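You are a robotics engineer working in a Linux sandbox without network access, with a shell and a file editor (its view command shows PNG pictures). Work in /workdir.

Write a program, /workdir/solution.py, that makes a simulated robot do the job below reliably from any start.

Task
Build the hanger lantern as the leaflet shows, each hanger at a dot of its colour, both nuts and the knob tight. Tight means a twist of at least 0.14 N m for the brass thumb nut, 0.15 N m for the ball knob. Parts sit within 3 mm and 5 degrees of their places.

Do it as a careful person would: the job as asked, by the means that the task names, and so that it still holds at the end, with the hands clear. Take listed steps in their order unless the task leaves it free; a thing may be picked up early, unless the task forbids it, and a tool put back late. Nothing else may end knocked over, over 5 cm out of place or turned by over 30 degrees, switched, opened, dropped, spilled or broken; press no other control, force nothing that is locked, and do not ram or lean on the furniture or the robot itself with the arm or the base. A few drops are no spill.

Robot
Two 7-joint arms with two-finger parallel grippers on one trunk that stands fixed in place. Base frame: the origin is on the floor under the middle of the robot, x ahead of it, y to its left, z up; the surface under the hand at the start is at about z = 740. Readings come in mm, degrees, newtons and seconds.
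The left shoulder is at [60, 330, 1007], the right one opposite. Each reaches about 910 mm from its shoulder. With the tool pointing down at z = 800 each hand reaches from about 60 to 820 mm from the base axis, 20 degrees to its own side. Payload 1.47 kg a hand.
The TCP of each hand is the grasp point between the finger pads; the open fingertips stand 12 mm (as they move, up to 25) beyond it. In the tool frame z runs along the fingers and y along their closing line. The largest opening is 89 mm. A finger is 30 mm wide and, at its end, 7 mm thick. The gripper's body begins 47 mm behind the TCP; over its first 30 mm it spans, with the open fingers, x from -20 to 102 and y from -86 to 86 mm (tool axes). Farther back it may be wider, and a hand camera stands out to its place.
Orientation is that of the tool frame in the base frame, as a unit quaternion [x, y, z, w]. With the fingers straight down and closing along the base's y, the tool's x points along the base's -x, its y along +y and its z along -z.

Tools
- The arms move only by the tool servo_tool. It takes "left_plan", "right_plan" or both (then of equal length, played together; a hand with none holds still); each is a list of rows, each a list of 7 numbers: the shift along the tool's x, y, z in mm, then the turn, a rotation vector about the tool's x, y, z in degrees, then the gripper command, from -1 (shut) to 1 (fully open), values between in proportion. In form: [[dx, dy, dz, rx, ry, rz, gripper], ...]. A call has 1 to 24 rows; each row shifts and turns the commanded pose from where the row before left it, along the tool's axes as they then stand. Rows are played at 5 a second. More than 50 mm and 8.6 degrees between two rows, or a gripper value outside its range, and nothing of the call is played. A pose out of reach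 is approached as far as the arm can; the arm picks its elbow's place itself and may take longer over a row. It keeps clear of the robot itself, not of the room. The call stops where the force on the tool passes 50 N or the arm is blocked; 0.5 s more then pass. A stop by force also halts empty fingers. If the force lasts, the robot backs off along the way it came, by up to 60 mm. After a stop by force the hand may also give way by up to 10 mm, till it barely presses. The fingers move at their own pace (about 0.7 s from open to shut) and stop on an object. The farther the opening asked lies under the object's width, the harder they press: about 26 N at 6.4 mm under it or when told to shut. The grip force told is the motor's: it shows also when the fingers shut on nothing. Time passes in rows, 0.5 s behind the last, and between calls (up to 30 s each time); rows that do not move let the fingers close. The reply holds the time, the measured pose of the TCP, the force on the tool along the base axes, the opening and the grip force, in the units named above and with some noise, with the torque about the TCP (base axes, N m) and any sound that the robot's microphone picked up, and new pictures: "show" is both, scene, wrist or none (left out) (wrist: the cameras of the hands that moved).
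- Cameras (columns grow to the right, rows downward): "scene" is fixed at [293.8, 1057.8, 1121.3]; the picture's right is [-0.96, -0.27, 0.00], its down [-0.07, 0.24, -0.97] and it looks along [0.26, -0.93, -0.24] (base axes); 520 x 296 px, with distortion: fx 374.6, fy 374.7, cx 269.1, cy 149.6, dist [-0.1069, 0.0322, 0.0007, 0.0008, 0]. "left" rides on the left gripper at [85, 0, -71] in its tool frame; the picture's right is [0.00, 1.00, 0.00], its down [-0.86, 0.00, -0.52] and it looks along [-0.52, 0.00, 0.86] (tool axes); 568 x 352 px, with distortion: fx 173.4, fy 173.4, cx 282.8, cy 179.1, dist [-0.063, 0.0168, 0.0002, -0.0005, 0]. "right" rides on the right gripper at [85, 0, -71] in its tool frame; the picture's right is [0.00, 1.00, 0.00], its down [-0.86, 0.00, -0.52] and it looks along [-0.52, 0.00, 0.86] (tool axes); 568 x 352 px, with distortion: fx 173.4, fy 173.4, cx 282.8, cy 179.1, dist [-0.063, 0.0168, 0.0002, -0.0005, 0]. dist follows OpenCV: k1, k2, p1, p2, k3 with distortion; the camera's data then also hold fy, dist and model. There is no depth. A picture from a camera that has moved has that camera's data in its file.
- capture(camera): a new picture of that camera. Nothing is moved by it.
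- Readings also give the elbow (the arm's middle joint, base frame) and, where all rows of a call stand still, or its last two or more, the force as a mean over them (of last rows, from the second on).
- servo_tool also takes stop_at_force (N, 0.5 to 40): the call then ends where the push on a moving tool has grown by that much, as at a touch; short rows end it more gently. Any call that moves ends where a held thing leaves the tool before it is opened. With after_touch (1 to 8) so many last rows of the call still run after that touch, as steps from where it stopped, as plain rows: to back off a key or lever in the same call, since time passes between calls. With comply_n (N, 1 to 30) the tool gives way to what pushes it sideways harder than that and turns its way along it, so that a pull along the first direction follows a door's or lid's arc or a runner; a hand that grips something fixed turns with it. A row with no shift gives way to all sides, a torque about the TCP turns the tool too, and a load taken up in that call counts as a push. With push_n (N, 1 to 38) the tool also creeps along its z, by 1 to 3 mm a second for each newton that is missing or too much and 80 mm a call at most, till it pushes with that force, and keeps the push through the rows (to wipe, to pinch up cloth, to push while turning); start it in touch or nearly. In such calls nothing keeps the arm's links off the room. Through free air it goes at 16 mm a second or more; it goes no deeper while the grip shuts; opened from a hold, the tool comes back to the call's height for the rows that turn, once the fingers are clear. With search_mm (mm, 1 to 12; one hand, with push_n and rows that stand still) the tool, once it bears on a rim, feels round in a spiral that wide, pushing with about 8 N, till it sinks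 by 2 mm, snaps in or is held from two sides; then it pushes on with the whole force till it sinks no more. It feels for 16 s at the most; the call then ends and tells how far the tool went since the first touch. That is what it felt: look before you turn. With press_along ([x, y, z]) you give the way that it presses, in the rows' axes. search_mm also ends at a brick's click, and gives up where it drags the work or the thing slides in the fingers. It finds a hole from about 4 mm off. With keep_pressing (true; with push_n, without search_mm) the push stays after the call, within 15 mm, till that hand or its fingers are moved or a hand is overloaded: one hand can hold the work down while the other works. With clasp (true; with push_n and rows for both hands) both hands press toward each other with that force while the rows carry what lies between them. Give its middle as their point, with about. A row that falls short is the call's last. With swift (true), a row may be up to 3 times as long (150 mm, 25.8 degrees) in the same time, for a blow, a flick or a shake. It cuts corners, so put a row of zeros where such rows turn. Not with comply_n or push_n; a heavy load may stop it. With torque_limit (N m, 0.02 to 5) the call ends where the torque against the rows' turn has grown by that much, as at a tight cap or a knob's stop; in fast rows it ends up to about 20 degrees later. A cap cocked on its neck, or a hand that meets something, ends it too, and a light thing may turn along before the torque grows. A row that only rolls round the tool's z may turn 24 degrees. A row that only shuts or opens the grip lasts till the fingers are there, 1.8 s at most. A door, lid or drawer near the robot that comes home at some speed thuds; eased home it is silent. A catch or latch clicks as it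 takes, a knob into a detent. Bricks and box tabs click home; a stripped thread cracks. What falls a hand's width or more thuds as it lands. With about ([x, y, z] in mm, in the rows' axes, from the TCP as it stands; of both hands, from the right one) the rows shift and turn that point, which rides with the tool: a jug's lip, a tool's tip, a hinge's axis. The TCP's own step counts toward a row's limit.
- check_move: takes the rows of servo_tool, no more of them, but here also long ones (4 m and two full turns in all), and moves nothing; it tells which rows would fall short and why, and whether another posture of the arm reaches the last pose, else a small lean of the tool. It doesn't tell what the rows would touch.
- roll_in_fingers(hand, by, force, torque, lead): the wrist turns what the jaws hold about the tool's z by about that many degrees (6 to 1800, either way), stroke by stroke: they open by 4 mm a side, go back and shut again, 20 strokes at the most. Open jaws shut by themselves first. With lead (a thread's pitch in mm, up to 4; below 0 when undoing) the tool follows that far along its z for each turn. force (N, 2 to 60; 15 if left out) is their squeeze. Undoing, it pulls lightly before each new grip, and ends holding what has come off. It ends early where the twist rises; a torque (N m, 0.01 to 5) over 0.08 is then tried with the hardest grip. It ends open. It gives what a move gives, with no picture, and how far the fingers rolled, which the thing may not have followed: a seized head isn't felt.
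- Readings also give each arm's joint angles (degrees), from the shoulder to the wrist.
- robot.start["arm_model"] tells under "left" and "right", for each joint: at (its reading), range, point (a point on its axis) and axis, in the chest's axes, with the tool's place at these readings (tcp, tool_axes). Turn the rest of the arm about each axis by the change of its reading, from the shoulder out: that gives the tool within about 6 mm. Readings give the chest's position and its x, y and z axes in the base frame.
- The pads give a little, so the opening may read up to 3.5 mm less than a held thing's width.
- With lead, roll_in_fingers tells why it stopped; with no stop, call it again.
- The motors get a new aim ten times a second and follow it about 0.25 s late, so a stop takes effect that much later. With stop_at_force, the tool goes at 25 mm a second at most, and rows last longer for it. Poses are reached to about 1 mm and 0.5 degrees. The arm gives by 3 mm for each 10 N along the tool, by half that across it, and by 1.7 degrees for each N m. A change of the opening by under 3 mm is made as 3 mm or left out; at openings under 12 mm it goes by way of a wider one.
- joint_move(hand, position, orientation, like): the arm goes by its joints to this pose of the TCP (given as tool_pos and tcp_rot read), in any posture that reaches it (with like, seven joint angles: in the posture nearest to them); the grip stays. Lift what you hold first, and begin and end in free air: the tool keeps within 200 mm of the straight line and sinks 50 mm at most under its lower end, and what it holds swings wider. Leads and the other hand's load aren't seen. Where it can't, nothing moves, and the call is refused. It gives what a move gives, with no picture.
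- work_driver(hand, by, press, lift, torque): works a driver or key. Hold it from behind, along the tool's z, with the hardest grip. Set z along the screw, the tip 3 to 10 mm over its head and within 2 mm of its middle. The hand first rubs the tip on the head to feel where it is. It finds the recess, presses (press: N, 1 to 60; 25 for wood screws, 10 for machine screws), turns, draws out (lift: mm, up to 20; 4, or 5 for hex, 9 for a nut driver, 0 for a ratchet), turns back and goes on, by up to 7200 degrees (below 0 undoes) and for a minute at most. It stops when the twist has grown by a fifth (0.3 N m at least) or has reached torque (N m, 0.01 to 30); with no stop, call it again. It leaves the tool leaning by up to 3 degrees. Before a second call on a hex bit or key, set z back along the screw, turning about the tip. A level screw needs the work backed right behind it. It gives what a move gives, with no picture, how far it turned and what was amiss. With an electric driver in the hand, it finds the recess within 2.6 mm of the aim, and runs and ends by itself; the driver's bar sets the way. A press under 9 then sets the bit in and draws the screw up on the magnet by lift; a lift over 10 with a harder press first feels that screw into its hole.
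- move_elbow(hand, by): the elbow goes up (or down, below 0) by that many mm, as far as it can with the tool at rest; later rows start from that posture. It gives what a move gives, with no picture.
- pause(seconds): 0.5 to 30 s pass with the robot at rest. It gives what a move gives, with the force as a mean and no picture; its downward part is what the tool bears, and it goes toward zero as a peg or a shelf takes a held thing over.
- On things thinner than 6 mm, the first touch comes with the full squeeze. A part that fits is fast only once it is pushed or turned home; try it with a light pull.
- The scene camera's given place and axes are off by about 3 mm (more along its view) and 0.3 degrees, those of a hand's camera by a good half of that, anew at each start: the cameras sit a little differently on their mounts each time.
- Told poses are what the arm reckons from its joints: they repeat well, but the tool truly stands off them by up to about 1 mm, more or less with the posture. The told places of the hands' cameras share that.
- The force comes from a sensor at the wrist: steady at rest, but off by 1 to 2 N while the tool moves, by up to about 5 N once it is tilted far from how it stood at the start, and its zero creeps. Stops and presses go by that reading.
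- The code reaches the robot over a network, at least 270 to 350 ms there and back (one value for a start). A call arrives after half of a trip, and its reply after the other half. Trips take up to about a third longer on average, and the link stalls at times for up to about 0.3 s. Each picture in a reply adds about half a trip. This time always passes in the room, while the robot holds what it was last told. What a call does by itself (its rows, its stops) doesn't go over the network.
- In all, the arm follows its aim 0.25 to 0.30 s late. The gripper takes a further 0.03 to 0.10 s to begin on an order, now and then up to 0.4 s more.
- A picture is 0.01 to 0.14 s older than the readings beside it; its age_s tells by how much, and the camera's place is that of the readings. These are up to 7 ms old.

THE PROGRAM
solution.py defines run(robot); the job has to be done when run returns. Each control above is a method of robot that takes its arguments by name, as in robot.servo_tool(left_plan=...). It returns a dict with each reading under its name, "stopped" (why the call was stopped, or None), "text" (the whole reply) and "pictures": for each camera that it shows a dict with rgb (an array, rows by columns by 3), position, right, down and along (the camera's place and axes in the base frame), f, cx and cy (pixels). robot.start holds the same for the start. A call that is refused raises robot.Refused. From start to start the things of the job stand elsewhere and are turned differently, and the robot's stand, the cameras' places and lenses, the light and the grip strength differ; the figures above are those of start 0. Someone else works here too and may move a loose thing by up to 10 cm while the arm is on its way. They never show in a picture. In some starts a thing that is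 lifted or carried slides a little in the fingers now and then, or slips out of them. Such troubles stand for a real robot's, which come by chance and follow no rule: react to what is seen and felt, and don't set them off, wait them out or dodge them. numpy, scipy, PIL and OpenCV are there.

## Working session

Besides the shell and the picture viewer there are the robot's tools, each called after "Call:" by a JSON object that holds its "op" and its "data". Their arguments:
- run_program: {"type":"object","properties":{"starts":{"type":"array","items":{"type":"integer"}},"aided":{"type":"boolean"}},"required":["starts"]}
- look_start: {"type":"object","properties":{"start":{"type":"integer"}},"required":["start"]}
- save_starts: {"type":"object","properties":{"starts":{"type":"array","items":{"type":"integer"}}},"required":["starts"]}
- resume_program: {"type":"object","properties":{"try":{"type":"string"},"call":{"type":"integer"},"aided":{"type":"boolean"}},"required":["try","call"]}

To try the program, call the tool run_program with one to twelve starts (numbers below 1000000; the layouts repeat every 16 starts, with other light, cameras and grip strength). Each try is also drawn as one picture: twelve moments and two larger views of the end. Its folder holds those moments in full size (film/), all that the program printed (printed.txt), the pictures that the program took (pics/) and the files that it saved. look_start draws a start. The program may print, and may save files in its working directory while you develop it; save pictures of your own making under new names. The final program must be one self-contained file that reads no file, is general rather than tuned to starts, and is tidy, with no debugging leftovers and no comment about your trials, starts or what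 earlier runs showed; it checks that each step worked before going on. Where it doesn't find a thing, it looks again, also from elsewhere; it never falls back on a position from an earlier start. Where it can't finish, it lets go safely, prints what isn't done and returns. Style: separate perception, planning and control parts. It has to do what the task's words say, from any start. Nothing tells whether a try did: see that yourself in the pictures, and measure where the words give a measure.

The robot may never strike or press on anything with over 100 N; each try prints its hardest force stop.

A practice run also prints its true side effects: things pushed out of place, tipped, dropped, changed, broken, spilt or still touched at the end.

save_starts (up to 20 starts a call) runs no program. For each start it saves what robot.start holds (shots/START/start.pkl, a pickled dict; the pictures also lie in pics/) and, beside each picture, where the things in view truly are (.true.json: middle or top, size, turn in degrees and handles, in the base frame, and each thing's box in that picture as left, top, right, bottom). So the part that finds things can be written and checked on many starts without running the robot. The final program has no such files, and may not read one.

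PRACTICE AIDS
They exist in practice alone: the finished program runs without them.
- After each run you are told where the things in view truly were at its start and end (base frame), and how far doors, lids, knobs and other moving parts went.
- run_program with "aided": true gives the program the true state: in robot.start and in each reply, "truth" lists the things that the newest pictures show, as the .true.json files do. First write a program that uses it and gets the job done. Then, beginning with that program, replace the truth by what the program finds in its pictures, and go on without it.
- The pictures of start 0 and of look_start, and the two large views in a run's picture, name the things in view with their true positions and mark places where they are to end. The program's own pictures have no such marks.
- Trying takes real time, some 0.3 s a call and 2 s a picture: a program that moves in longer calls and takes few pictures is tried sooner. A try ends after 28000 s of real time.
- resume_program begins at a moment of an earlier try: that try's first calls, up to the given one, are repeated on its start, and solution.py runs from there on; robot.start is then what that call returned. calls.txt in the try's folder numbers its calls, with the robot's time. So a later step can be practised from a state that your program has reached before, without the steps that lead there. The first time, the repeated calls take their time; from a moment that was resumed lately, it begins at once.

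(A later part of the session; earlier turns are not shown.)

```bash
cd /workdir && cat src/30_vision.py src/32_find.py src/34_track.py src/40_kin.py src/42_bench.py
```

```text
# ======================================================================================================
# Perception
# ======================================================================================================

@dataclass(frozen=True, eq=False)
class Lens:
    """How a camera truly sits against its told place."""

    seat: Pose = upright(0 * Z)


def camera_pose(picture):
    left, _, right = np.linalg.svd(np.array([picture[axis] for axis in ("right", "down", "along")], float).T)
    return Pose(np.array(picture["position"], float), left @ right)


def sample(image, pixels):
    pixels = pixels.astype(np.float32)
    return cv2.remap(image, pixels[..., 0], pixels[..., 1], cv2.INTER_LINEAR)


class View:
    """A hand camera's picture, with the tool's pose and the fingers' opening at that moment."""

    def __init__(self, picture, lens, mount, gap):
        self.picture, self.lens, self.gap = picture, lens, gap
        self.told = camera_pose(picture)
        self.tool = self.told @ mount.inv
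        self.rgb = np.asarray(picture["rgb"], np.float32)[..., :3]
        self.light = 255 * (self.rgb / 255) ** 2.2
        self.grain = self._grain()
        self.free = self._free()

    @property
    def pose(self):
        return self.told @ self.lens.seat

    def through(self, lens):
        view = copy.copy(self)
        view.lens = lens
        return view

    def project(self, points):
        local = self.pose.inv @ points
        x, y = np.moveaxis(np.clip(local[..., :2] / np.maximum(local[..., 2:], 1e-3), -3, 3), -1, 0)
        k1, k2, p1, p2, k3 = self.picture["dist"]
        r2 = x * x + y * y
        gain = 1 + r2 * (k1 + r2 * (k2 + r2 * k3))
        u = x * gain + 2 * p1 * x * y + p2 * (r2 + 2 * x * x)
        v = y * gain + 2 * p2 * x * y + p1 * (r2 + 2 * y * y)
        return np.stack([self.picture["f"] * u + self.picture["cx"], self.picture["fy"] * v + self.picture["cy"]], -1)

    def _grain(self):
        """The direction of the edge at each pixel, as a doubled angle, with a length of 1 where it is sharp."""
        level = cv2.GaussianBlur(200 * np.log(self.rgb + 40), (0, 0), 0.6)
        du, dv = (cv2.Scharr(level, cv2.CV_32F, *order, scale=1 / 32) for order in ((1, 0), (0, 1)))
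        uu, vv, uv = (du * du).sum(-1), (dv * dv).sum(-1), (du * dv).sum(-1)
        angle = np.arctan2(2 * uv, uu - vv) / 2
        pixels, aside = np.dstack(np.indices(uu.shape)[::-1]), 2.5 * np.dstack([np.cos(angle), np.sin(angle)])
        shading = np.minimum(sample(uu + vv, pixels + aside), sample(uu + vv, pixels - aside))
        return np.dstack([uu - vv, 2 * uv]) / (uu + vv + 4 * shading + 7.0 ** 2)[..., None]

    def _free(self):
        """1 where the picture shows more than the gripper and its own border."""
        free = np.zeros(self.rgb.shape[:2], np.float32)
        free[4:-4, 4:-4] = 1
        for solid in gripper(self.gap)[:9]:
            points = self.tool @ solid.skin(20)
            points = points[(self.pose.inv @ points)[:, 2] > 15]
            cv2.fillConvexPoly(free, cv2.convexHull(self.project(points).round().astype(np.int32)), 0)
        return free

    def unhidden(self, marks, others):
        solids = [solid.at(self.tool) for solid in gripper(self.gap)[:9]]
        inside = np.abs(self.project(marks[:, 0]) / self.rgb.shape[1::-1] - 0.5).max(-1) < 0.485
        return inside & ~hidden(self.pose.p, marks[:, 0], solids, 1.2) & ~hidden(self.pose.p, marks[:, 0], others, 0.3)

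    def across(self, points, directions):
        """Where edge marks fall in the picture, and the unit vectors across them."""
        pixels = self.project(points)
        return pixels, unit(self.project(points + 0.1 * directions) - pixels)[..., ::-1] * [1, -1]

    def agreement(self, pixels, normals, grain):
        doubled = np.stack([normals[..., 0] ** 2 - normals[..., 1] ** 2, 2 * normals.prod(-1)], -1)
        return (sample(grain, pixels) * doubled).sum(-1)

    def snap(self, marks, reach):
        """The picture's edge nearest to each mark: its pixel, the direction across it, and how clear it is."""
        pixels, normals = self.across(marks[:, 0], marks[:, 1])
        steps = np.arange(-reach - 2, reach + 2.1, 0.25)
        line = pixels[:, None] + steps[:, None] * normals[:, None]
        profile = np.mean([sample(self.light, line + shift * normals[:, None, ::-1] * [1, -1])
                           for shift in (-0.7, 0, 0.7)], 0)
        slope = 4 * np.linalg.norm(gaussian_filter1d(profile, 2.4, axis=1, order=1), axis=-1)
        slope /= 2.2 * (profile.mean((1, 2))[:, None] / 255 + 0.01) ** 0.545
        peaks = np.sqrt(slope) * np.exp(-0.5 * (steps / reach) ** 2) * (np.abs(steps) <= reach)
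        peaks *= (slope >= np.roll(slope, 1, 1)) & (slope >= np.roll(slope, -1, 1))
        rows, best = np.arange(len(marks)), np.clip(peaks.argmax(1), 1, len(steps) - 2)
        before, top, after = (slope[rows, best + i] for i in (-1, 0, 1))
        offsets = steps[best] + 0.25 * np.clip((before - after) / (2 * (before - 2 * top + after) - 1e-9), -1, 1)
        found = pixels + offsets[:, None] * normals
        aligned = self.agreement(found[None], normals[None], self.grain)[0] > 0.1
        return found, normals, (peaks[rows, best] > 0) * aligned * np.clip((top - 2.5) / 8, 0, 1)

    def colours(self, points):
        if not len(points):
            return np.zeros((0, 3))
        pixels = self.project(points)[None]
        return sample(self.rgb, pixels)[0][sample(self.free, pixels)[0] > 0.99]


def visible(view, shape, pose, others=()):
    """The shape's edge marks, in its own frame, that the view can show."""
    marks = shape.outline(pose.inv @ view.pose.p)
    return marks if others is None else marks[view.unhidden(carried(marks, pose), others)]


def nudged(pose, change):
    """The pose shifted by the first three numbers and turned about its origin by the next three."""
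    return Pose(pose.p + change[:3], rot(change[3:6], 1) @ pose.R)


def adjust(scene, doubt, reaches):
    """The numbers, each near zero within its doubt, that lay scene(numbers) best on the pictures' edges.

    A scene is a list of (view, shape, pose, solids in the way); None for the last leaves out the gripper too.
    """
    doubt = np.asarray(doubt, float)
    scaled = np.zeros(len(doubt))
    for reach in reaches:
        matches = []
        for view, shape, pose, others in scene(scaled * doubt):
            marks = visible(view, shape, pose, others)
            matches.append((marks[:, 0], *view.snap(carried(marks, pose), reach)) if len(marks) else None)

        def misfit(trial):
            off = np.concatenate([np.zeros(0)] + [
                ((view.project(pose @ match[0]) - match[1]) * match[2]).sum(-1) * np.sqrt(match[3])
                for (view, _, pose, _), match in zip(scene(trial * doubt), matches) if match])
            soft = 0.2 * reach
            return np.r_[np.sign(off) * soft * np.sqrt(np.log1p((off / soft) ** 2)) / 0.4, trial]

        scaled = least_squares(misfit, scaled, max_nfev=12).x
    return scaled * doubt


def fit(views, shape, guess, doubt, others=(), reaches=(4, 3, 2, 1.5)):
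    """The pose near the guess at which the shape lies on the pictures' edges."""
    return nudged(guess, adjust(lambda change: [(view, shape, nudged(guess, change), others) for view in views],
                                doubt, reaches))


def support(views, shape, pose, others=()):
    """How much of the shape's outline the pictures show at this pose, from about 0 to 1."""
    total, count = 0.0, 12
    for view in views:
        marks = carried(visible(view, shape, pose, others), pose)
        if len(marks):
            total += view.agreement(*view.across(marks[None, :, 0], marks[None, :, 1]), view.grain).sum()
            count += len(marks)
    return total / count


def scan(views, shape, pose, span, step, blur, tile=24):
    """The places round the pose, on its level and best first, where the pictures show the shape's outline."""
    count = tile * np.ceil(2 * np.broadcast_to(span, 2) / (tile * step)).astype(int)
    shifts = step * np.stack(np.meshgrid(*[np.arange(n) - (n - 1) / 2 for n in count], [0], indexing="ij"), -1)[:, :, 0]
    total, weight = np.zeros((2, *count))
    for view in views:
        grain = cv2.GaussianBlur(view.grain, (0, 0), blur) * view.free[..., None]
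        for i, j in np.ndindex(*count // tile):
            part = np.s_[i * tile:(i + 1) * tile, j * tile:(j + 1) * tile]
            middle = shifts[part].mean((0, 1))
            marks = carried(visible(view, shape, pose + middle, None), pose)
            marks = marks[np.unique(np.linspace(0, len(marks) - 1, 70).astype(int))]
            normals = view.across(marks[:, 0] + middle, marks[:, 1])[1]
            pixels = view.project(marks[:, 0] + shifts[part].reshape(-1, 1, 3))
            total[part] += view.agreement(pixels, normals, grain).mean(-1).reshape(tile, tile)
            weight[part] += sample(view.free, pixels).mean(-1).reshape(tile, tile)
    score = total / (weight + 0.4)
    peaks = np.argwhere((score == maximum_filter(score, int(16 / step))) & (score > 0.05))
    return sorted([(score[i, j], pose + shifts[i, j]) for i, j in peaks], key=lambda peak: -peak[0])


def calibrate(views, base):
    """A camera's true seat, from views of the fingers and of the base. Also gives the base's pose."""
    openings = sorted({round(view.gap / 8) for view in views})
    fingers = {(side, opened): finger_shape(side, opened) for side in (-1, 1) for opened in (False, True)}

    def scene(numbers):
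        lens, place, things = Lens(nudged(upright(0 * Z), numbers)), nudged(base, numbers[6:12]), []
        for view, sag in zip(views, numbers[12 + len(openings):].reshape(-1, 3)):
            view = view.through(lens)
            inner = (view.gap / 2 + 0.45 if view.gap > 3 else -0.7) + numbers[12 + openings.index(round(view.gap / 8))]
            things.append((view, BASE, place + sag, ()))
            things += [(view, fingers[side, view.gap > 20], view.tool @ upright([0, side * inner, fingertip(view.gap)]),
                        None) for side in (-1, 1)]
        return things

    doubt = [1.7, 1.7, 2.5, 0.2, 0.2, 0.2, 4, 4, 4, 0.05, 0.05, 2] + [0.2] * len(openings) + [0.5] * 3 * len(views)
    numbers = adjust(scene, doubt, (6, 4, 3, 2, 1.5))
    return Lens(nudged(upright(0 * Z), numbers)), nudged(base, numbers[6:12])


LIKELY, CERTAIN = 0.3, 0.45
PAINTS = {"wood": ((0.17, -0.29), (0.25, -0.35), (0.33, -0.6), (0.25, -0.22)), "pale": ((0.02, -0.08),),
          "yellow": ((0.0, -0.33), (0.04, -0.55), (0.15, -0.85), (0.3, -1.3)), "teal": ((-0.35, -0.04), (-1.2, 0.0))}


def paint_share(views, points, paint, others=()):
    """The share of the points that show the paint. Brass is yellow, or white where it glares."""
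    colours = np.concatenate([view.colours(points[~hidden(view.pose.p, points, others, 1)]) for view in views]) + 8
    tints = np.log(colours[:, [0, 2]] / colours[:, [1]])
    distances = [np.linalg.norm(tints[:, None] - samples, axis=-1).min(1) for samples in PAINTS.values()]
    names = np.array(list(PAINTS))[np.argmin(distances, 0)]
    shown = (names == "yellow") | (colours.min(1) > 235) if paint == "brass" else names == paint
    return shown.sum() / (len(shown) + 1)


def likeness(views, look, pose, others=()):
    """How surely the pictures show the part at this pose, from 0 to 1."""
    painted = paint_share(views, pose @ look.spots, look.paint, others)
    return support(views, look.shape, pose, others) * min(1.0, 2 * painted)


def settle(views, look, place, others=()):
    """The part's pose near a place on the board's level, in the way of resting that fits best."""
    guesses = [look.lies[0] + place]
    if len(look.lies) > 1:
        tries = [scan(views, look.shape, lie + place, 12, 1.5, 0.6, tile=16)[:1] for lie in look.lies]
        guesses = [pose for _, pose in tries[0] + sorted(sum(tries[1:], []), key=lambda peak: -peak[0])[:3]] or guesses
    poses = [fit(views, look.shape, guess, look.doubt, others) for guess in guesses]
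    best = max(poses, key=lambda pose: support(views, look.shape, pose, others))
    turned = [best @ upright(0 * Z, yaw) for yaw in (0, 45, 90, 135)]
    return max(turned, key=lambda pose: support(views, look.key, pose)) if look.key else best


def search(views, look, middle, span, count=1, others=()):
    """Up to so many poses of the part in an area round the middle, the surest first."""
    level = look.lies[0].p
    peaks = scan(views, look.sketch or look.shape, upright(middle + level), span, 3, 1.2)
    found = []
    for _, peak in peaks[:60]:
        heart = peak @ look.spots.mean(0)
        taken = [*others, *[solid.at(pose) for _, pose in found for solid in look.shape.solids]]
        if (all(solid.distance(heart) > 7 for solid in taken)
                and paint_share(views, peak @ look.spots, look.paint, others) > 0.3):
            pose = settle(views, look, peak.p - level, others)
            apart = all(solid.distance(pose @ look.spots.mean(0)) > 7 for solid in taken)
            found.append((apart * likeness(views, look, pose, others), pose))
        if len(found) > count + 2 or sum(score > CERTAIN for score, _ in found) >= count:
            break
    return sorted([pair for pair in found if pair[0] > LIKELY], key=lambda pair: -pair[0])[:count]


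def track_lantern(views, bench, held=(), turns=(0,)):
    """The lantern's pose and its disc's play, near what the bench has or turned from that by one of the turns."""
    parts = [(BASE, None, bench.things([BASE]))]
    parts += [(piece.kind.shape, piece.seat, bench.things([piece])) for piece in bench.fitted(DISCS, LIDS)]

    def scene(lantern, play):
        return [(view, shape, lantern @ play @ seat if seat else lantern, [*others, *held])
                for view in views for shape, seat, others in parts]

    def fitted(turn):
        def poses(numbers):
            return (nudged(upright(bench.lantern.p, bench.lantern.yaw + turn), numbers),
                    nudged(bench.play, np.insert(numbers[6:], 2, [0, 0, 0])))

        doubt = (1.5, 1.5, 0.8, 0.2, 0.2, 1.5, 0.3, 0.3, 0.3)
        return poses(adjust(lambda numbers: scene(*poses(numbers)), doubt, (5, 3, 2, 1.5)))

    return max(map(fitted, turns), key=lambda pair: sum(support([view], *rest) for view, *rest in scene(*pair)))


def track_hold(view, kind, hold, others):
    """The held part's pose in the tool frame. Between the pads it may slide down, and swing about the closing line."""
    pads = (fingertip(kind.width) - 10) * Z
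    down = unit(view.tool.R[2] * [-1, 0, -1])
    ways = np.array([np.cross(Y, down), Y, down]).T
    sag, sway = (0.25, 0.7) if kind.small else (1.0, 2.0)

    def fitted(slide, swing, doubt):
        def moved(numbers):
            swung = hold.turned(rot(numbers[3:6] + swing * Y, 1), pads) + ways @ (numbers[:3] + slide * Z)
            return swung @ upright(0 * Z, numbers[6])

        pose = moved(adjust(lambda numbers: [(view, kind.shape, view.tool @ moved(numbers), others)],
                            (*doubt, 0.3, sway, 0.3, 2), (4, 3, 2, 1.5)))
        return support([view], kind.shape, view.tool @ pose, others), pose

    firm = fitted(0, 0, (0.7, 0.15, sag))
    slid = max([fitted(slide, swing * sway, (0.3, 0.15, 2))
                for slide, swing in ((3, 0), (7, 0), (12, 0), (0, -2.5), (0, 2.5))], key=lambda pair: pair[0])
    return slid[1] if slid[0] > firm[0] + 0.08 else firm[1]


def dot_paints(views, base):
    """The paint of the dot at each of the base's stations. Yellow and teal take turns, and yellow is the redder."""
    dots = base @ [DOT_RADIUS * heading(station) + BASE_TOP * Z for station in STATIONS]
    colours = [np.concatenate([view.colours(dots[first::2]) for view in views]) + 8 for first in (0, 1)]
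    even, odd = (np.median(np.log(some[:, 0] / some[:, 2])) for some in colours)
    if not abs(even - odd) > 0.15:
        raise Trouble("the colours of the dots are not clear")
    return 4 * (["yellow", "teal"] if even > odd else ["teal", "yellow"])


# ======================================================================================================
# Planning
# ======================================================================================================

class Kinematics:
    """One arm's joints. All methods take any number of leading axes."""

    STRAIGHT, GIRTH = 23.0, 60.0
    SEEDS = np.array([[0, 10, 0, 100, *wrist] for wrist in
                      ((0, 60, 0), (-90, 60, 110), (90, 60, -110), (0, -50, 0), (60, -70, -40), (-60, -70, 40))], float)

    def __init__(self, start, side):
        model = start["arm_model"][side]
        chest = Pose(np.array(start["chest position"], float), np.array(start["chest axes"], float).T)
        self.zero = np.array(model["at"], float)
        self.limits = np.array(model["range"], float)
        self.points = chest @ model["point"]
        self.axes = unit(np.array(model["axis"]) @ chest.R.T)
        self.tool = chest @ Pose(np.array(model["tcp"], float), np.array(model["tool_axes"], float).T)
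        self.cross = np.cross(np.eye(3), self.axes[:, None])
        self.shoulder = self.points[0]

    def forward(self, q):
        """Tool position and axes, and a point on each joint's axis with its direction."""
        angles = np.radians(q - self.zero)[..., None, None]
        turns = np.eye(3) + np.sin(angles) * self.cross + (1 - np.cos(angles)) * (self.cross @ self.cross)
        turn, shift = np.broadcast_to(np.eye(3), q.shape[:-1] + (3, 3)), np.zeros(3)
        points, axes = [], []
        for joint in range(7):
            points.append(turn @ self.points[joint] + shift)
            axes.append(turn @ self.axes[joint])
            turn = turn @ turns[..., joint, :, :]
            shift = points[-1] - turn @ self.points[joint]
        return turn @ self.tool.p + shift, turn @ self.tool.R, np.stack(points, -2), np.stack(axes, -2)

    def pose(self, q):
        return Pose(*self.forward(np.asarray(q, float))[:2])

    def inverse(self, position, axes, seed, rounds=30):
        """Joint angles near the seed, with its upper-arm roll, and whether they reach the pose."""
        q = np.array(seed, float)
        for _ in range(rounds):
            at, facing, points, joints = self.forward(q)
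            twist = rotvec((axes @ facing.swapaxes(-1, -2)).reshape(-1, 3, 3)).reshape(at.shape)
            error = np.concatenate([position - at, 200 * np.radians(twist)], -1)
            jacobian = np.concatenate([np.cross(joints, at[..., None, :] - points), 200 * joints], -1)
            jacobian[..., 2, :] = 0
            normal = jacobian.swapaxes(-1, -2) @ jacobian + 9 * np.eye(6)
            step = np.degrees(jacobian @ np.linalg.solve(normal, error[..., None]))[..., 0]
            q += step * np.minimum(1, 25 / (np.abs(step).max(-1, keepdims=True) + 1e-9))
            q[..., 3] = np.maximum(q[..., 3], self.STRAIGHT + 1)
        q[..., [4, 6]] = wrap(q[..., [4, 6]])
        return q, np.linalg.norm(error, axis=-1) < 0.5

    def postures(self, position, axes):
        """Elbow-up joint angles for each of the wrist's ways of reaching the poses."""
        seeds = np.broadcast_to(self.SEEDS, position.shape[:-1] + self.SEEDS.shape).copy()
        wrist = position - 247 * axes[..., 2] - self.shoulder
        seeds[..., 0] = self.axes[0, 2] * np.degrees(np.arctan2(wrist[..., 1], wrist[..., 0]))[..., None]
        return self.inverse(position[..., None, :], axes[..., None, :, :], seeds)

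    def room(self, q):
        """How far the joints are from their ends, a stretched elbow and a straight wrist."""
        ends = np.minimum(q - self.limits[:, 0], self.limits[:, 1] - q).min(-1)
        return np.minimum.reduce([ends, q[..., 3] - self.STRAIGHT, np.abs(q[..., 5]) + 5])

    def links(self, q):
        """The middles of balls that cover the arm from the shoulder to the flange."""
        _, facing, points, axes = self.forward(q)
        shoulder, top, elbow, wrist, flange = (points[..., joint, :] for joint in (1, 2, 3, 4, 6))
        corner = wrist + axes[..., 4, :] * ((elbow - wrist) * axes[..., 4, :]).sum(-1, keepdims=True)
        forearm = [corner + share * (wrist - corner) for share in np.linspace(0, 1, 7)]
        return np.stack([(shoulder + top) / 2, top, elbow, elbow - 65 * axes[..., 3, :], *forearm,
                         flange - 55 * facing[..., 2]], -2)


@dataclass(eq=False)
class Piece:
    """One part. Once it is fitted it has a seat, which is a pose in the lantern's frame."""

    kind: Kind
    pose: Pose
    seat: Pose = None
    tight: bool = False

    @property
    def solids(self):
        return [solid.at(self.pose) for solid in self.kind.shape.solids]

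    @property
    def heart(self):
        return self.pose @ self.kind.look.spots.mean(0)

    def grips(self, tilt, ahead):
        """Pairs of its pose, with either end up if it lies on its side, and the tool's pose in that frame."""
        kind = self.kind
        if self.pose.tilt < 45:
            return [(self.pose, kind.grip(side, tilt, ahead)) for side in kind.sides]
        ends = [self.pose] + [self.pose @ Pose(kind.reversible * Z, rot(X, 180))] * bool(kind.reversible)
        middle = (kind.floor + 6) * Z
        return [(end, end.inv @ upright(end @ middle - middle, azimuth_of(end.R[:, 2])) @ kind.grip(side, way * tilt))
                for end in ends for side in (0, 180) for way in (1, -1)]


class Bench:
    """What is known of where things are."""

    def __init__(self, site):
        self.site = self.lantern = site
        self.play = upright(0 * Z)
        self.pieces, self.racks, self.parked, self.dots = [], [], {}, {}
        self.unseen = [box((-450, 350), (-600, 600), (0, 258))]

    def loose(self, *kinds):
        return [piece for piece in self.pieces if not piece.seat and piece.kind in kinds]

    def fitted(self, *kinds):
        return [piece for piece in self.pieces if piece.seat and piece.kind in kinds]

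    def place_of(self, kind, seat):
        """Where a seat is. What rides on the disc or leans in its slots shares the disc's play."""
        low, high, slot = self.lantern @ seat, self.lantern @ self.play @ seat, DISC_SEAT * Z
        if kind in HANGER_KINDS:
            return low.turned(rot(np.cross(Z, high @ slot - low @ slot) / DISC_SEAT, np.degrees(1)), low.p)
        return high if kind in (DISCS, LIDS, KNOBS) else low

    def free_seats(self, kind):
        taken = [piece.seat.p for piece in self.fitted(kind)]
        seats = [seat for seat in kind.seats if not any(np.allclose(seat.p, place) for place in taken)]
        return [seat for seat in seats if kind not in HANGER_KINDS or self.dots[seat] == kind.look.paint]

    def set_lantern(self, lantern, play):
        self.lantern, self.play = lantern, play
        for piece in self.pieces:
            if piece.seat:
                piece.pose = self.place_of(piece.kind, piece.seat)

    def built(self, but=()):
        fitted = [solid for piece in self.pieces if piece.seat and piece not in but for solid in piece.solids]
        return fitted + [solid.at(self.lantern) for solid in BASE.solids if BASE not in but]

    def around(self, but=()):
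        loose = [solid for piece in self.pieces if not piece.seat and piece not in but for solid in piece.solids]
        return loose + self.racks + [solid.at(self.site) for solid in JIG + RAILS]

    def things(self, but=()):
        return self.built(but) + self.around(but)

    def obstacles(self, arm, but=()):
        """All that is in an arm's way, with the other arm where it rests."""
        room = [solid.at(self.site) for solid in (TABLE, BOARD, LEAFLET, SHELVES, *self.unseen)]
        return self.things(but) + room + sum((body for other, body in self.parked.items() if other is not arm), [])
```

```bash
cd /workdir && cat src/50_plan.py src/60_hand.py
```

```text
def steps_between(start, goal, shift, turn):
    angle = np.linalg.norm(rotvec(start.R.T @ goal.R))
    return int(max(1, np.ceil(np.linalg.norm(goal.p - start.p) / shift), np.ceil(angle / turn)))


def nearest_on(poses, tool):
    """The pose on the lines from pose to pose that is nearest to the tool."""
    line = [start.toward(goal, share) for start, goal in zip(poses, poses[1:]) for share in np.linspace(0, 1, 11)]
    return min(line, key=lambda pose: np.linalg.norm(pose.p - tool.p) + np.linalg.norm(pose.R - tool.R) * 30)


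def backed(tool, distance):
    return tool - distance * tool.R[:, 2]


def stop_before(place, hold, stop):
    """The tool's pose with the held part so far behind, to the right of and over its place."""
    tool = place @ hold.inv
    right = unit(flat(tool.R[:, 1]))
    return tool + np.array([-np.cross(Z, right), right, Z]).T @ stop


def swept(tool, angle, about, axis=Z):
    """The tool's poses as it turns about an axis."""
    return [tool.turned(rot(axis, share * angle), about) for share in (1 / 3, 2 / 3, 1)]


def carries(hanger, hold, gate):
    """Ways for a hanger just lifted from its rack: round the corner into the aisle beside it, and along to the gate."""
    place, middle = hanger.inv @ (gate @ hold).p, upright(37.5 * X)
    sense = np.sign(place[1])
    for side in (-1, 1):
        for straight, deep in ((25, 30), (35, 20), (45, 10)):
            start, end = upright(side * straight * X), upright(side * np.array([70, -sense * deep, 0]), -90 * sense)
            poses = [middle @ start.toward(end, share) @ middle.inv for share in (0, 1 / 3, 2 / 3, 1)]
            poses.append(poses[-1] + (place[1] - poses[-1].p[1] - 15 * sense) * Y)
            yield [hanger @ pose @ hold.inv for pose in (upright(0 * Z), *poses)]


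@dataclass(frozen=True, eq=False)
class Plan:
    """A way of the tool from pose to pose, what it is for, and the joint angles and opening at its first pose."""

    way: list
    aim: object = None
    cost: float = 0.0
    q: np.ndarray = None
    opening: float = 0.0


class Planner:
    """Chooses ways and postures for one arm that keep clear of what is on the bench."""

    JOINT_ROOM, WORK_GAP, TRANSIT_GAP, EASY = 3.0, 1.2, 15.0, 14.0

    def __init__(self, arm, bench):
        self.arm, self.bench = arm, bench
        inward = -10 * np.sign(arm.shoulder[1])
        rest = Pose(arm.shoulder + 330 * heading(inward) + 125 * Z, lean(inward, 10))
        self.home = Plan([rest], q=arm.postures(rest.p, rest.R)[0][0])
        self.stay(self.home)

    def stay(self, plan):
        """Tells the bench that the arm stays where the plan ends while the other one works."""
        girth = self.arm.GIRTH
        links = [drum(girth, z - girth, z + girth, at=(x, y)) for x, y, z in self.arm.links(self.end_of(plan))]
        self.bench.parked[self.arm] = links + [solid.at(plan.way[-1]) for solid in gripper(plan.opening)]

    def end_of(self, plan):
        return self.arm.inverse(plan.way[-1].p, plan.way[-1].R, plan.q)[0]

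    def gaps(self, q, bodies, solids):
        """For each posture and solid, how near the arm or one of the bodies that ride on the tool comes."""
        places, axes = self.arm.forward(q)[:2]
        links = self.arm.links(q)
        middles = places[:, None] + np.array([body.pose.p for body in bodies]) @ axes.swapaxes(1, 2)
        sizes = np.array([np.linalg.norm(body.half) for body in bodies])
        skins = [body.skin(np.clip(body.half.max() / 4.2, 5, 12)) for body in bodies]
        gaps = np.empty((len(q), len(solids)))
        for gap, solid in zip(gaps.T, solids):
            gap[:] = np.minimum(solid.distance(links).min(1) - self.arm.GIRTH, 2 * self.TRANSIT_GAP)
            for skin, near in zip(skins, (solid.distance(middles) - sizes < self.TRANSIT_GAP).T):
                if near.any():
                    points = places[near, None] + skin @ axes[near].swapaxes(1, 2)
                    gap[near] = np.minimum(gap[near], solid.distance(points).min(1))
        return gaps

    def follow(self, ways):
        """Joint angles along the ways, in each posture that reaches; whose way each is; and each sample's leg."""
        poses, legs = [[way[0] for way in ways]], [0]
        for leg in range(1, len(ways[0])):
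            count = max(steps_between(way[leg - 1], way[leg], 14, 8) for way in ways)
            poses += [[way[leg - 1].toward(way[leg], (i + 1) / count) for way in ways] for i in range(count)]
            legs += [leg] * count
        places, axes = (np.array([[getattr(pose, part) for pose in row] for row in poses]) for part in "pR")
        q, reached = self.arm.postures(places[0], axes[0])
        track, whose = q[reached][None], np.nonzero(reached)[0]
        for place, facing in zip(places[1:], axes[1:]):
            if len(whose):
                q, reached = self.arm.inverse(place[whose], facing[whose], track[-1], rounds=6)
                track, whose = np.concatenate([track, q[None]])[:, reached], whose[reached]
        return track, whose, np.array(legs)

    def rank(self, plans, near, opening, but=(), load=(), laden=0, margin=WORK_GAP):
        """Those of the plans that the arm can follow clear of things, the easiest first.

        The load has to be clear as well, up to the pose that is numbered by laden.
        """
        track, whose, legs = self.follow([plan.way for plan in plans])
        room = self.arm.room(track).min(0, initial=25)
        strain = 0.3 * (25 - room) + 0.015 * np.abs(track[0] - near).sum(-1) + 0.03 * np.abs(track[..., 4]).max(0)
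        best = list({whose[i]: i for i in np.argsort(-strain) if room[i] > self.JOINT_ROOM}.values())
        if not best:
            return []
        solids = self.bench.obstacles(self.arm, but)
        gaps = np.hstack([self.gaps(part[:, best].reshape(-1, 7), bodies, solids).reshape(len(part), len(best), -1).min(0)
                          for part, bodies in ((track, gripper(opening)), (track[legs <= laden], load)) if bodies])
        costs = strain[best] + (np.maximum(9 - gaps, 0) ** 2).sum(-1) / 10
        return sorted([replace(plans[whose[i]], cost=plans[whose[i]].cost + cost, q=track[0, i], opening=opening)
                       for i, cost, gap in zip(best, costs, gaps.min(-1)) if gap >= margin], key=lambda plan: plan.cost)

    def route(self, start, goal, opening, load):
        """The postures to pass through by joint moves from the start to the goal, or None."""
        bodies, solids = gripper(opening) + load, self.bench.obstacles(self.arm)
        nodes = np.array([start, goal, self.home.q, *self.withdrawn(start), *self.withdrawn(goal)])
        ends, end_gaps = self.arm.forward(nodes[:2])[0], self.gaps(nodes[:2], bodies, solids).min(-1)
        effort = (np.abs(nodes[:, None] - nodes)[..., :6].max(-1) + 25) * (1 - np.eye(len(nodes)))

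        def free(a, b):
            q = np.linspace(a, b, int(np.abs(b - a).max() / 1.2) + 2)
            places = self.arm.forward(q)[0]
            away = np.linalg.norm(places[:, None] - ends, axis=-1)
            needed = np.minimum(self.TRANSIT_GAP, (end_gaps - 1.5 + 0.2 * np.maximum(away - 30, 0)).min(-1))
            return all((self.gaps(q[part], bodies, solids).min(-1) >= needed[part]).all()
                       for part in (np.s_[::7], np.s_[:]))

        queue, done = [(0.0, 0.0, [0])], set()
        while queue:
            _, spent, path = heapq.heappop(queue)
            if path[-1] not in done and (len(path) == 1 or free(*nodes[path[-2:]])):
                if path[-1] == 1:
                    return [q for a, b in zip(nodes[path], nodes[path[1:]]) for q in self.split(a, b)]
                done.add(path[-1])
                for node, total in enumerate(spent + effort[path[-1]]):
                    heapq.heappush(queue, (total + effort[node, 1], total, path + [node]))
        return None

    def split(self, start, goal):
        """A joint move in pieces, none of which bows out or sags much."""
        places = self.arm.forward(np.linspace(start, goal, 15))[0]
        bow = np.linalg.norm(places - np.linspace(places[0], places[-1], 15), axis=-1).max()
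        if bow < 140 and places[:, 2].min() > places[[0, -1], 2].min() - 30:
            return [goal]
        return self.split(start, (start + goal) / 2) + self.split((start + goal) / 2, goal)

    def withdrawn(self, q):
        """Postures like this one that are higher, nearer to the shoulder or farther from the lantern."""
        tool = self.arm.pose(q)
        inward, outward = unit(flat(self.arm.shoulder - tool.p)), unit(flat(tool.p - self.bench.lantern.p))
        places = np.array([tool.p + up * Z + back * inward + out * outward for up, back, out in (
            (40, 0, 0), (110, 0, 0), (10, 70, 0), (60, 70, 0), (130, 70, 0), (60, 170, 0), (200, 30, 0), (220, 160, 0),
            (320, 90, 0), (10, 0, 60), (120, 0, 80), (260, 40, 90))])
        found, reached = self.arm.inverse(places, tool.R[None], np.tile(q, (len(places), 1)))
        return found[reached & (self.arm.room(found) > self.JOINT_ROOM)]

    def looks(self, point, rays, distance, near, opening, but=()):
        """Poses from which the camera sees the point along one of the rays, above the picture's middle."""
        plans = []
        for ray in rays:
            eye = point - distance * ray
            if not hidden(eye, point[None], self.bench.things(but), 3)[0]:
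                plans += [Plan([Pose(eye, pointing(ray) @ rot(Z, roll) @ rot(X, -12)) @ MOUNT.inv], ray)
                          for roll in range(0, 360, 20)]
        return self.rank(plans, near, opening, margin=self.TRANSIT_GAP) if plans else []

    def picking(self, piece, seat):
        """Ways to take the piece in a grip with which it can also be set in its seat.

        Their aim is the piece's pose and the tool's pose in that frame.
        """
        kind, found = piece.kind, []
        for order, tilt in enumerate(kind.leans):
            for ahead in kind.aheads:
                plans = [Plan([backed(frame @ grip, kind.clear), frame @ grip, frame @ grip + LIFT * Z], (frame, grip))
                         for frame, grip in piece.grips(tilt, ahead)]
                for pick in self.rank(plans, self.home.q, kind.width + OPEN_BY, but=[piece])[:4]:
                    frame, grip = pick.aim
                    for place in self.placing(piece, frame + LIFT * Z, grip.inv, seat, pick.q)[:1]:
                        found.append(replace(pick, cost=pick.cost + place.cost + 2 * order))
            if any(plan.cost < self.EASY + 4 * order for plan in found):
                break
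        return sorted(found, key=lambda plan: plan.cost)

    def placing(self, piece, lifted, hold, seat, near, margin=WORK_GAP):
        """Ways to bring the held piece to its seat and leave it there.

        Their aim is the seat, turned as it is to be met, the turn that starts a threaded piece, and the poses
        that lead a hanger from its rack to the lantern.
        """
        kind, plans = piece.kind, []
        for turn in kind.turns:
            turned = seat @ upright(0 * Z, turn)
            place = self.bench.place_of(kind, turned)
            way_in = [stop_before(place, hold, stop) for stop in kind.stops]
            landed = stop_before(place, hold, (0, 0, kind.rest))
            lead_ins = list(carries(lifted, hold, way_in[0])) if kind in HANGER_KINDS else [[]]
            for twist in (96, 40) if kind.torque else (0,):
                twisting = swept(landed, -twist, place.p)
                way = [*way_in, landed, *twisting, backed(twisting[-1], kind.clear)]
                plans += [Plan(lead_in + way, (turned, twist, lead_in), 4.0 * (twist == 40)) for lead_in in lead_ins]
        load = [solid.at(hold) for solid in kind.shape.solids]
        opening = kind.width + kind.release - 2 * kind.shy
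        return self.rank(plans, near, opening, but=[piece], load=load, laden=len(lead_ins[0]) + 1, margin=margin)

    def screwing(self, piece, tilt, angle, near):
        """Ways for clockwise strokes on a nut or knob. Their aim is the grip, as it is once that is home, and the angle."""
        kind, plans = piece.kind, []
        for side in ALL_ROUND:
            grip = kind.grip(side, tilt)
            tool = grip + piece.pose.p
            plans.append(Plan([backed(tool, kind.clear - 10), tool, *swept(tool, -angle, piece.pose.p)], (grip, angle)))
        return self.rank(plans, near, kind.width + kind.release, but=[piece])

    def turning(self, angle, tilt, near):
        """Ways to turn the lantern with open fingers that push on both nuts. The tool tilts away from the shoulder."""
        lantern, sense, plans = self.bench.lantern, np.sign(angle), []
        slope = rot(unit(np.cross(lantern.p - self.arm.shoulder, Z)), tilt)
        tip = lantern @ ((DISC_SEAT + DISC_TOP + 3 + 0.85 * tilt) * Z)
        for side in (0, 180):
            axes = slope @ lean(lantern.yaw + side - sense * (SPANNER_TRAIL + SPANNER_SLACK), 0)
            tool = Pose(tip - fingertip(SPANNER_GAP) * axes[:, 2], axes)
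            turning = swept(tool, angle + sense * SPANNER_SLACK, tip, slope @ Z)
            eased = swept(turning[-1], -sense * 6, tip, slope @ Z)[-1]
            plans.append(Plan([backed(tool, 36), tool, *turning, eased, backed(eased, 36)]))
        return self.rank(plans, near, SPANNER_GAP, but=[BASE, *self.bench.fitted(NUTS)])

    def pressing(self, near):
        """Ways to bring the shut fingers just over the base's rim, between two sockets, to hold it down."""
        plans = []
        for side in range(0, 360, 45):
            for tilt in (45, 60, 75):
                axes = lean(side + 180, tilt)
                tip = 77 * heading(side) + (BASE_TOP + 7) * Z + PAD * axes[:, 0]
                tool = self.bench.lantern @ Pose(tip - fingertip(0) * axes[:, 2], axes)
                plans.append(Plan([backed(tool, 60), tool]))
        return self.rank(plans, near, 0.0)


# ======================================================================================================
# Control
# ======================================================================================================

class Hand:
    """Moves one arm and its fingers. Its aim is the commanded pose, its pose the measured one."""

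    ROWS, ROW_TURN, ROW_ROLL = 24, 8.4, 24.0
    STOP_WORDS = ("row's line", "the torque grew")

    def __init__(self, robot, side, bench):
        self.robot, self.side = robot, side
        self.planner = Planner(Kinematics(robot.start, side), bench)
        self.lens, self.piece, self.hold = Lens(), None, None
        self._read(robot.start)
        self.aim, self.opening = self.pose, self.gap

    def _read(self, reply):
        place, facing, self.q, self.force, self.torque = (
            np.array(reply[f"{self.side}_{name}"], float)
            for name in ("tool_pos", "tcp_rot", "joint angles", "force", "torque"))
        self.pose, self.gap = Pose(place, Rotation.from_quat(facing).as_matrix()), reply[f"{self.side}_finger_gap"]

    def _check_grip(self):
        if self.piece and self.gap < self.piece.kind.width - 4:
            piece, self.piece = self.piece, None
            piece.pose = self.pose @ self.hold
            raise Slipped(f"the {piece.kind.name} slipped out of the fingers")

    @property
    def posture(self):
        return self.planner.arm.inverse(self.pose.p, self.pose.R, self.q)[0]

    @property
    def load(self):
        return [solid.at(self.hold) for solid in self.piece.kind.shape.solids] if self.piece else []

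    def look(self):
        view = View(self.robot.capture(camera=self.side)["pictures"][self.side], self.lens, MOUNT, self.gap)
        if np.linalg.norm(view.tool.p - self.aim.p) > 1.6:
            self.aim = view.tool
        return view

    def play(self, steps, **manner):
        """Passes through pairs of a pose and an opening. Tells whether a stop that the manner asks for ended it."""
        for first in range(0, len(steps), self.ROWS):
            aims, rows = [self.aim], []
            for pose, self.opening in steps[first:first + self.ROWS]:
                step = aims[-1].inv @ pose
                shift, turn = step.p.round(1), rotvec(step.R).round(1)
                aims.append(aims[-1] @ Pose(shift, rot(turn, 1)))
                rows.append([*shift.tolist(), *turn.tolist(), float(2 * self.opening / FULLY_OPEN - 1)])
            reply = self.robot.servo_tool(**{f"{self.side}_plan": rows}, **manner)
            self._read(reply)
            touched, stalled = (bool(reply["stopped"]) and words in reply["text"] for words in self.STOP_WORDS)
            astray = reply["stopped"] or "out of reach" in reply["text"]
            self.aim = nearest_on(aims, self.pose) if touched else self.pose if astray else aims[-1]
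            self._check_grip()
            if touched or stalled:
                return True
            if astray:
                raise Trouble(f"the {self.side} arm did not get through ({reply['stopped'] or 'out of reach'})")
        return False

    def go(self, *poses, pace=30.0, **manner):
        """Moves in straight lines, at so many mm a row."""
        steps = []
        for start, goal in zip((self.aim, *poses), poses):
            count = steps_between(start, goal, pace, self.ROW_TURN)
            steps += [(start.toward(goal, (i + 1) / count), self.opening) for i in range(count)]
        return self.play(steps, **manner)

    def creep(self, *poses):
        """Moves slowly, and backs off if it touches anything."""
        start = self.aim
        if self.go(*poses, pace=5, stop_at_force=5):
            self.go(start, pace=10)
            raise Trouble(f"the {self.side} hand touched something on its way")

    def feel(self, pose):
        """Moves toward the pose till it touches lightly."""
        return self.go(pose, pace=2, stop_at_force=3)

    def fingers(self, opening):
        if opening != self.opening:
            self.play([(self.aim, opening)])

    def bear_down(self, force):
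        """Finds what is just under the fingertips, and keeps pressing on it till the hand is moved."""
        if not self.feel(self.aim - 14 * Z):
            raise Trouble(f"the {self.side} hand finds nothing to hold down")
        self.play([(self.aim, self.opening)] * 8, push_n=force, keep_pressing=True, press_along=(-self.aim.R[2]).tolist())
        self.aim = self.pose

    def route(self, plan):
        """The postures on the way to a plan's first pose, or None if there is no free way."""
        if np.linalg.norm(plan.way[0].p - self.pose.p) < 8 and np.abs(plan.q - self.posture).max() < 25:
            return []
        return self.planner.route(self.posture, plan.q, self.gap if self.piece else plan.opening, self.load)

    def travel(self, plan):
        """Goes to a plan's first pose by joint moves, clear of what is on the bench."""
        route = self.route(plan)
        if route is None:
            raise Trouble(f"there is no free way for the {self.side} arm")
        if not self.piece:
            self.fingers(plan.opening)
        for q in route:
            self._swing(q)
        if not route:
            self.go(plan.way[0])

    def _swing(self, q, halvings=2):
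        goal = self.planner.arm.pose(q)
        try:
            reply = self.robot.joint_move(hand=self.side, position=goal.p.tolist(), like=q.tolist(),
                                          orientation=Rotation.from_matrix(goal.R).as_quat().tolist())
        except self.robot.Refused as refusal:
            if not halvings:
                raise Trouble(f"the {self.side} arm cannot get there ({refusal})") from refusal
            self._swing((self.q + q) / 2, halvings - 1)
            return self._swing(q, halvings - 1)
        self._read(reply)
        self.aim = self.pose if reply["stopped"] else goal
        self._check_grip()
        if reply["stopped"]:
            raise Trouble(f"the {self.side} arm did not get through ({reply['stopped']})")

    def screw(self, angle, about, **manner):
        """Turns what the fingers hold clockwise about an upright axis, following the thread."""
        return self.play([(pose, 0.0) for pose in self._arc(angle, about, PITCH)], **manner)

    def stroke(self, start, about, opening, angle, **manner):
        """Takes a new grip at the start and screws on by the angle. Tells whether a torque limit ended it."""
        turned = (start.yaw - self.aim.yaw + 60) % 360 - 60
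        self.play([(pose, opening) for pose in (self.aim, *self._arc(-turned, about, 0.0), start)] + [(start, 0.0)])
        stalled = self.screw(angle, about, **manner)
        if stalled:
            self.fingers(opening)
            self.aim = self.pose
        return stalled

    def _arc(self, angle, about, lead):
        rolling = self.aim.R[2, 2] < -0.9999
        parts = np.linspace(0, angle, 1 + int(np.ceil(abs(angle) / (self.ROW_ROLL if rolling else self.ROW_TURN))))[1:]
        if rolling:
            return [self.aim @ upright(lead * part / 360 * Z, part) for part in parts]
        return [self.aim.turned(rot(Z, -part), about) - lead * part / 360 * Z for part in parts]


def feasible(offers):
    """From pairs of a hand and its plans, each hand with each of its best plans that it has a free way to."""
    return ((hand, plan) for hand, plans in offers for plan in plans[:4] if hand.route(plan) is not None)


def first_plan(offers):
    for hand, plan in feasible(offers):
        return hand, plan
    raise Trouble("no arm reaches there clear of other things")
```

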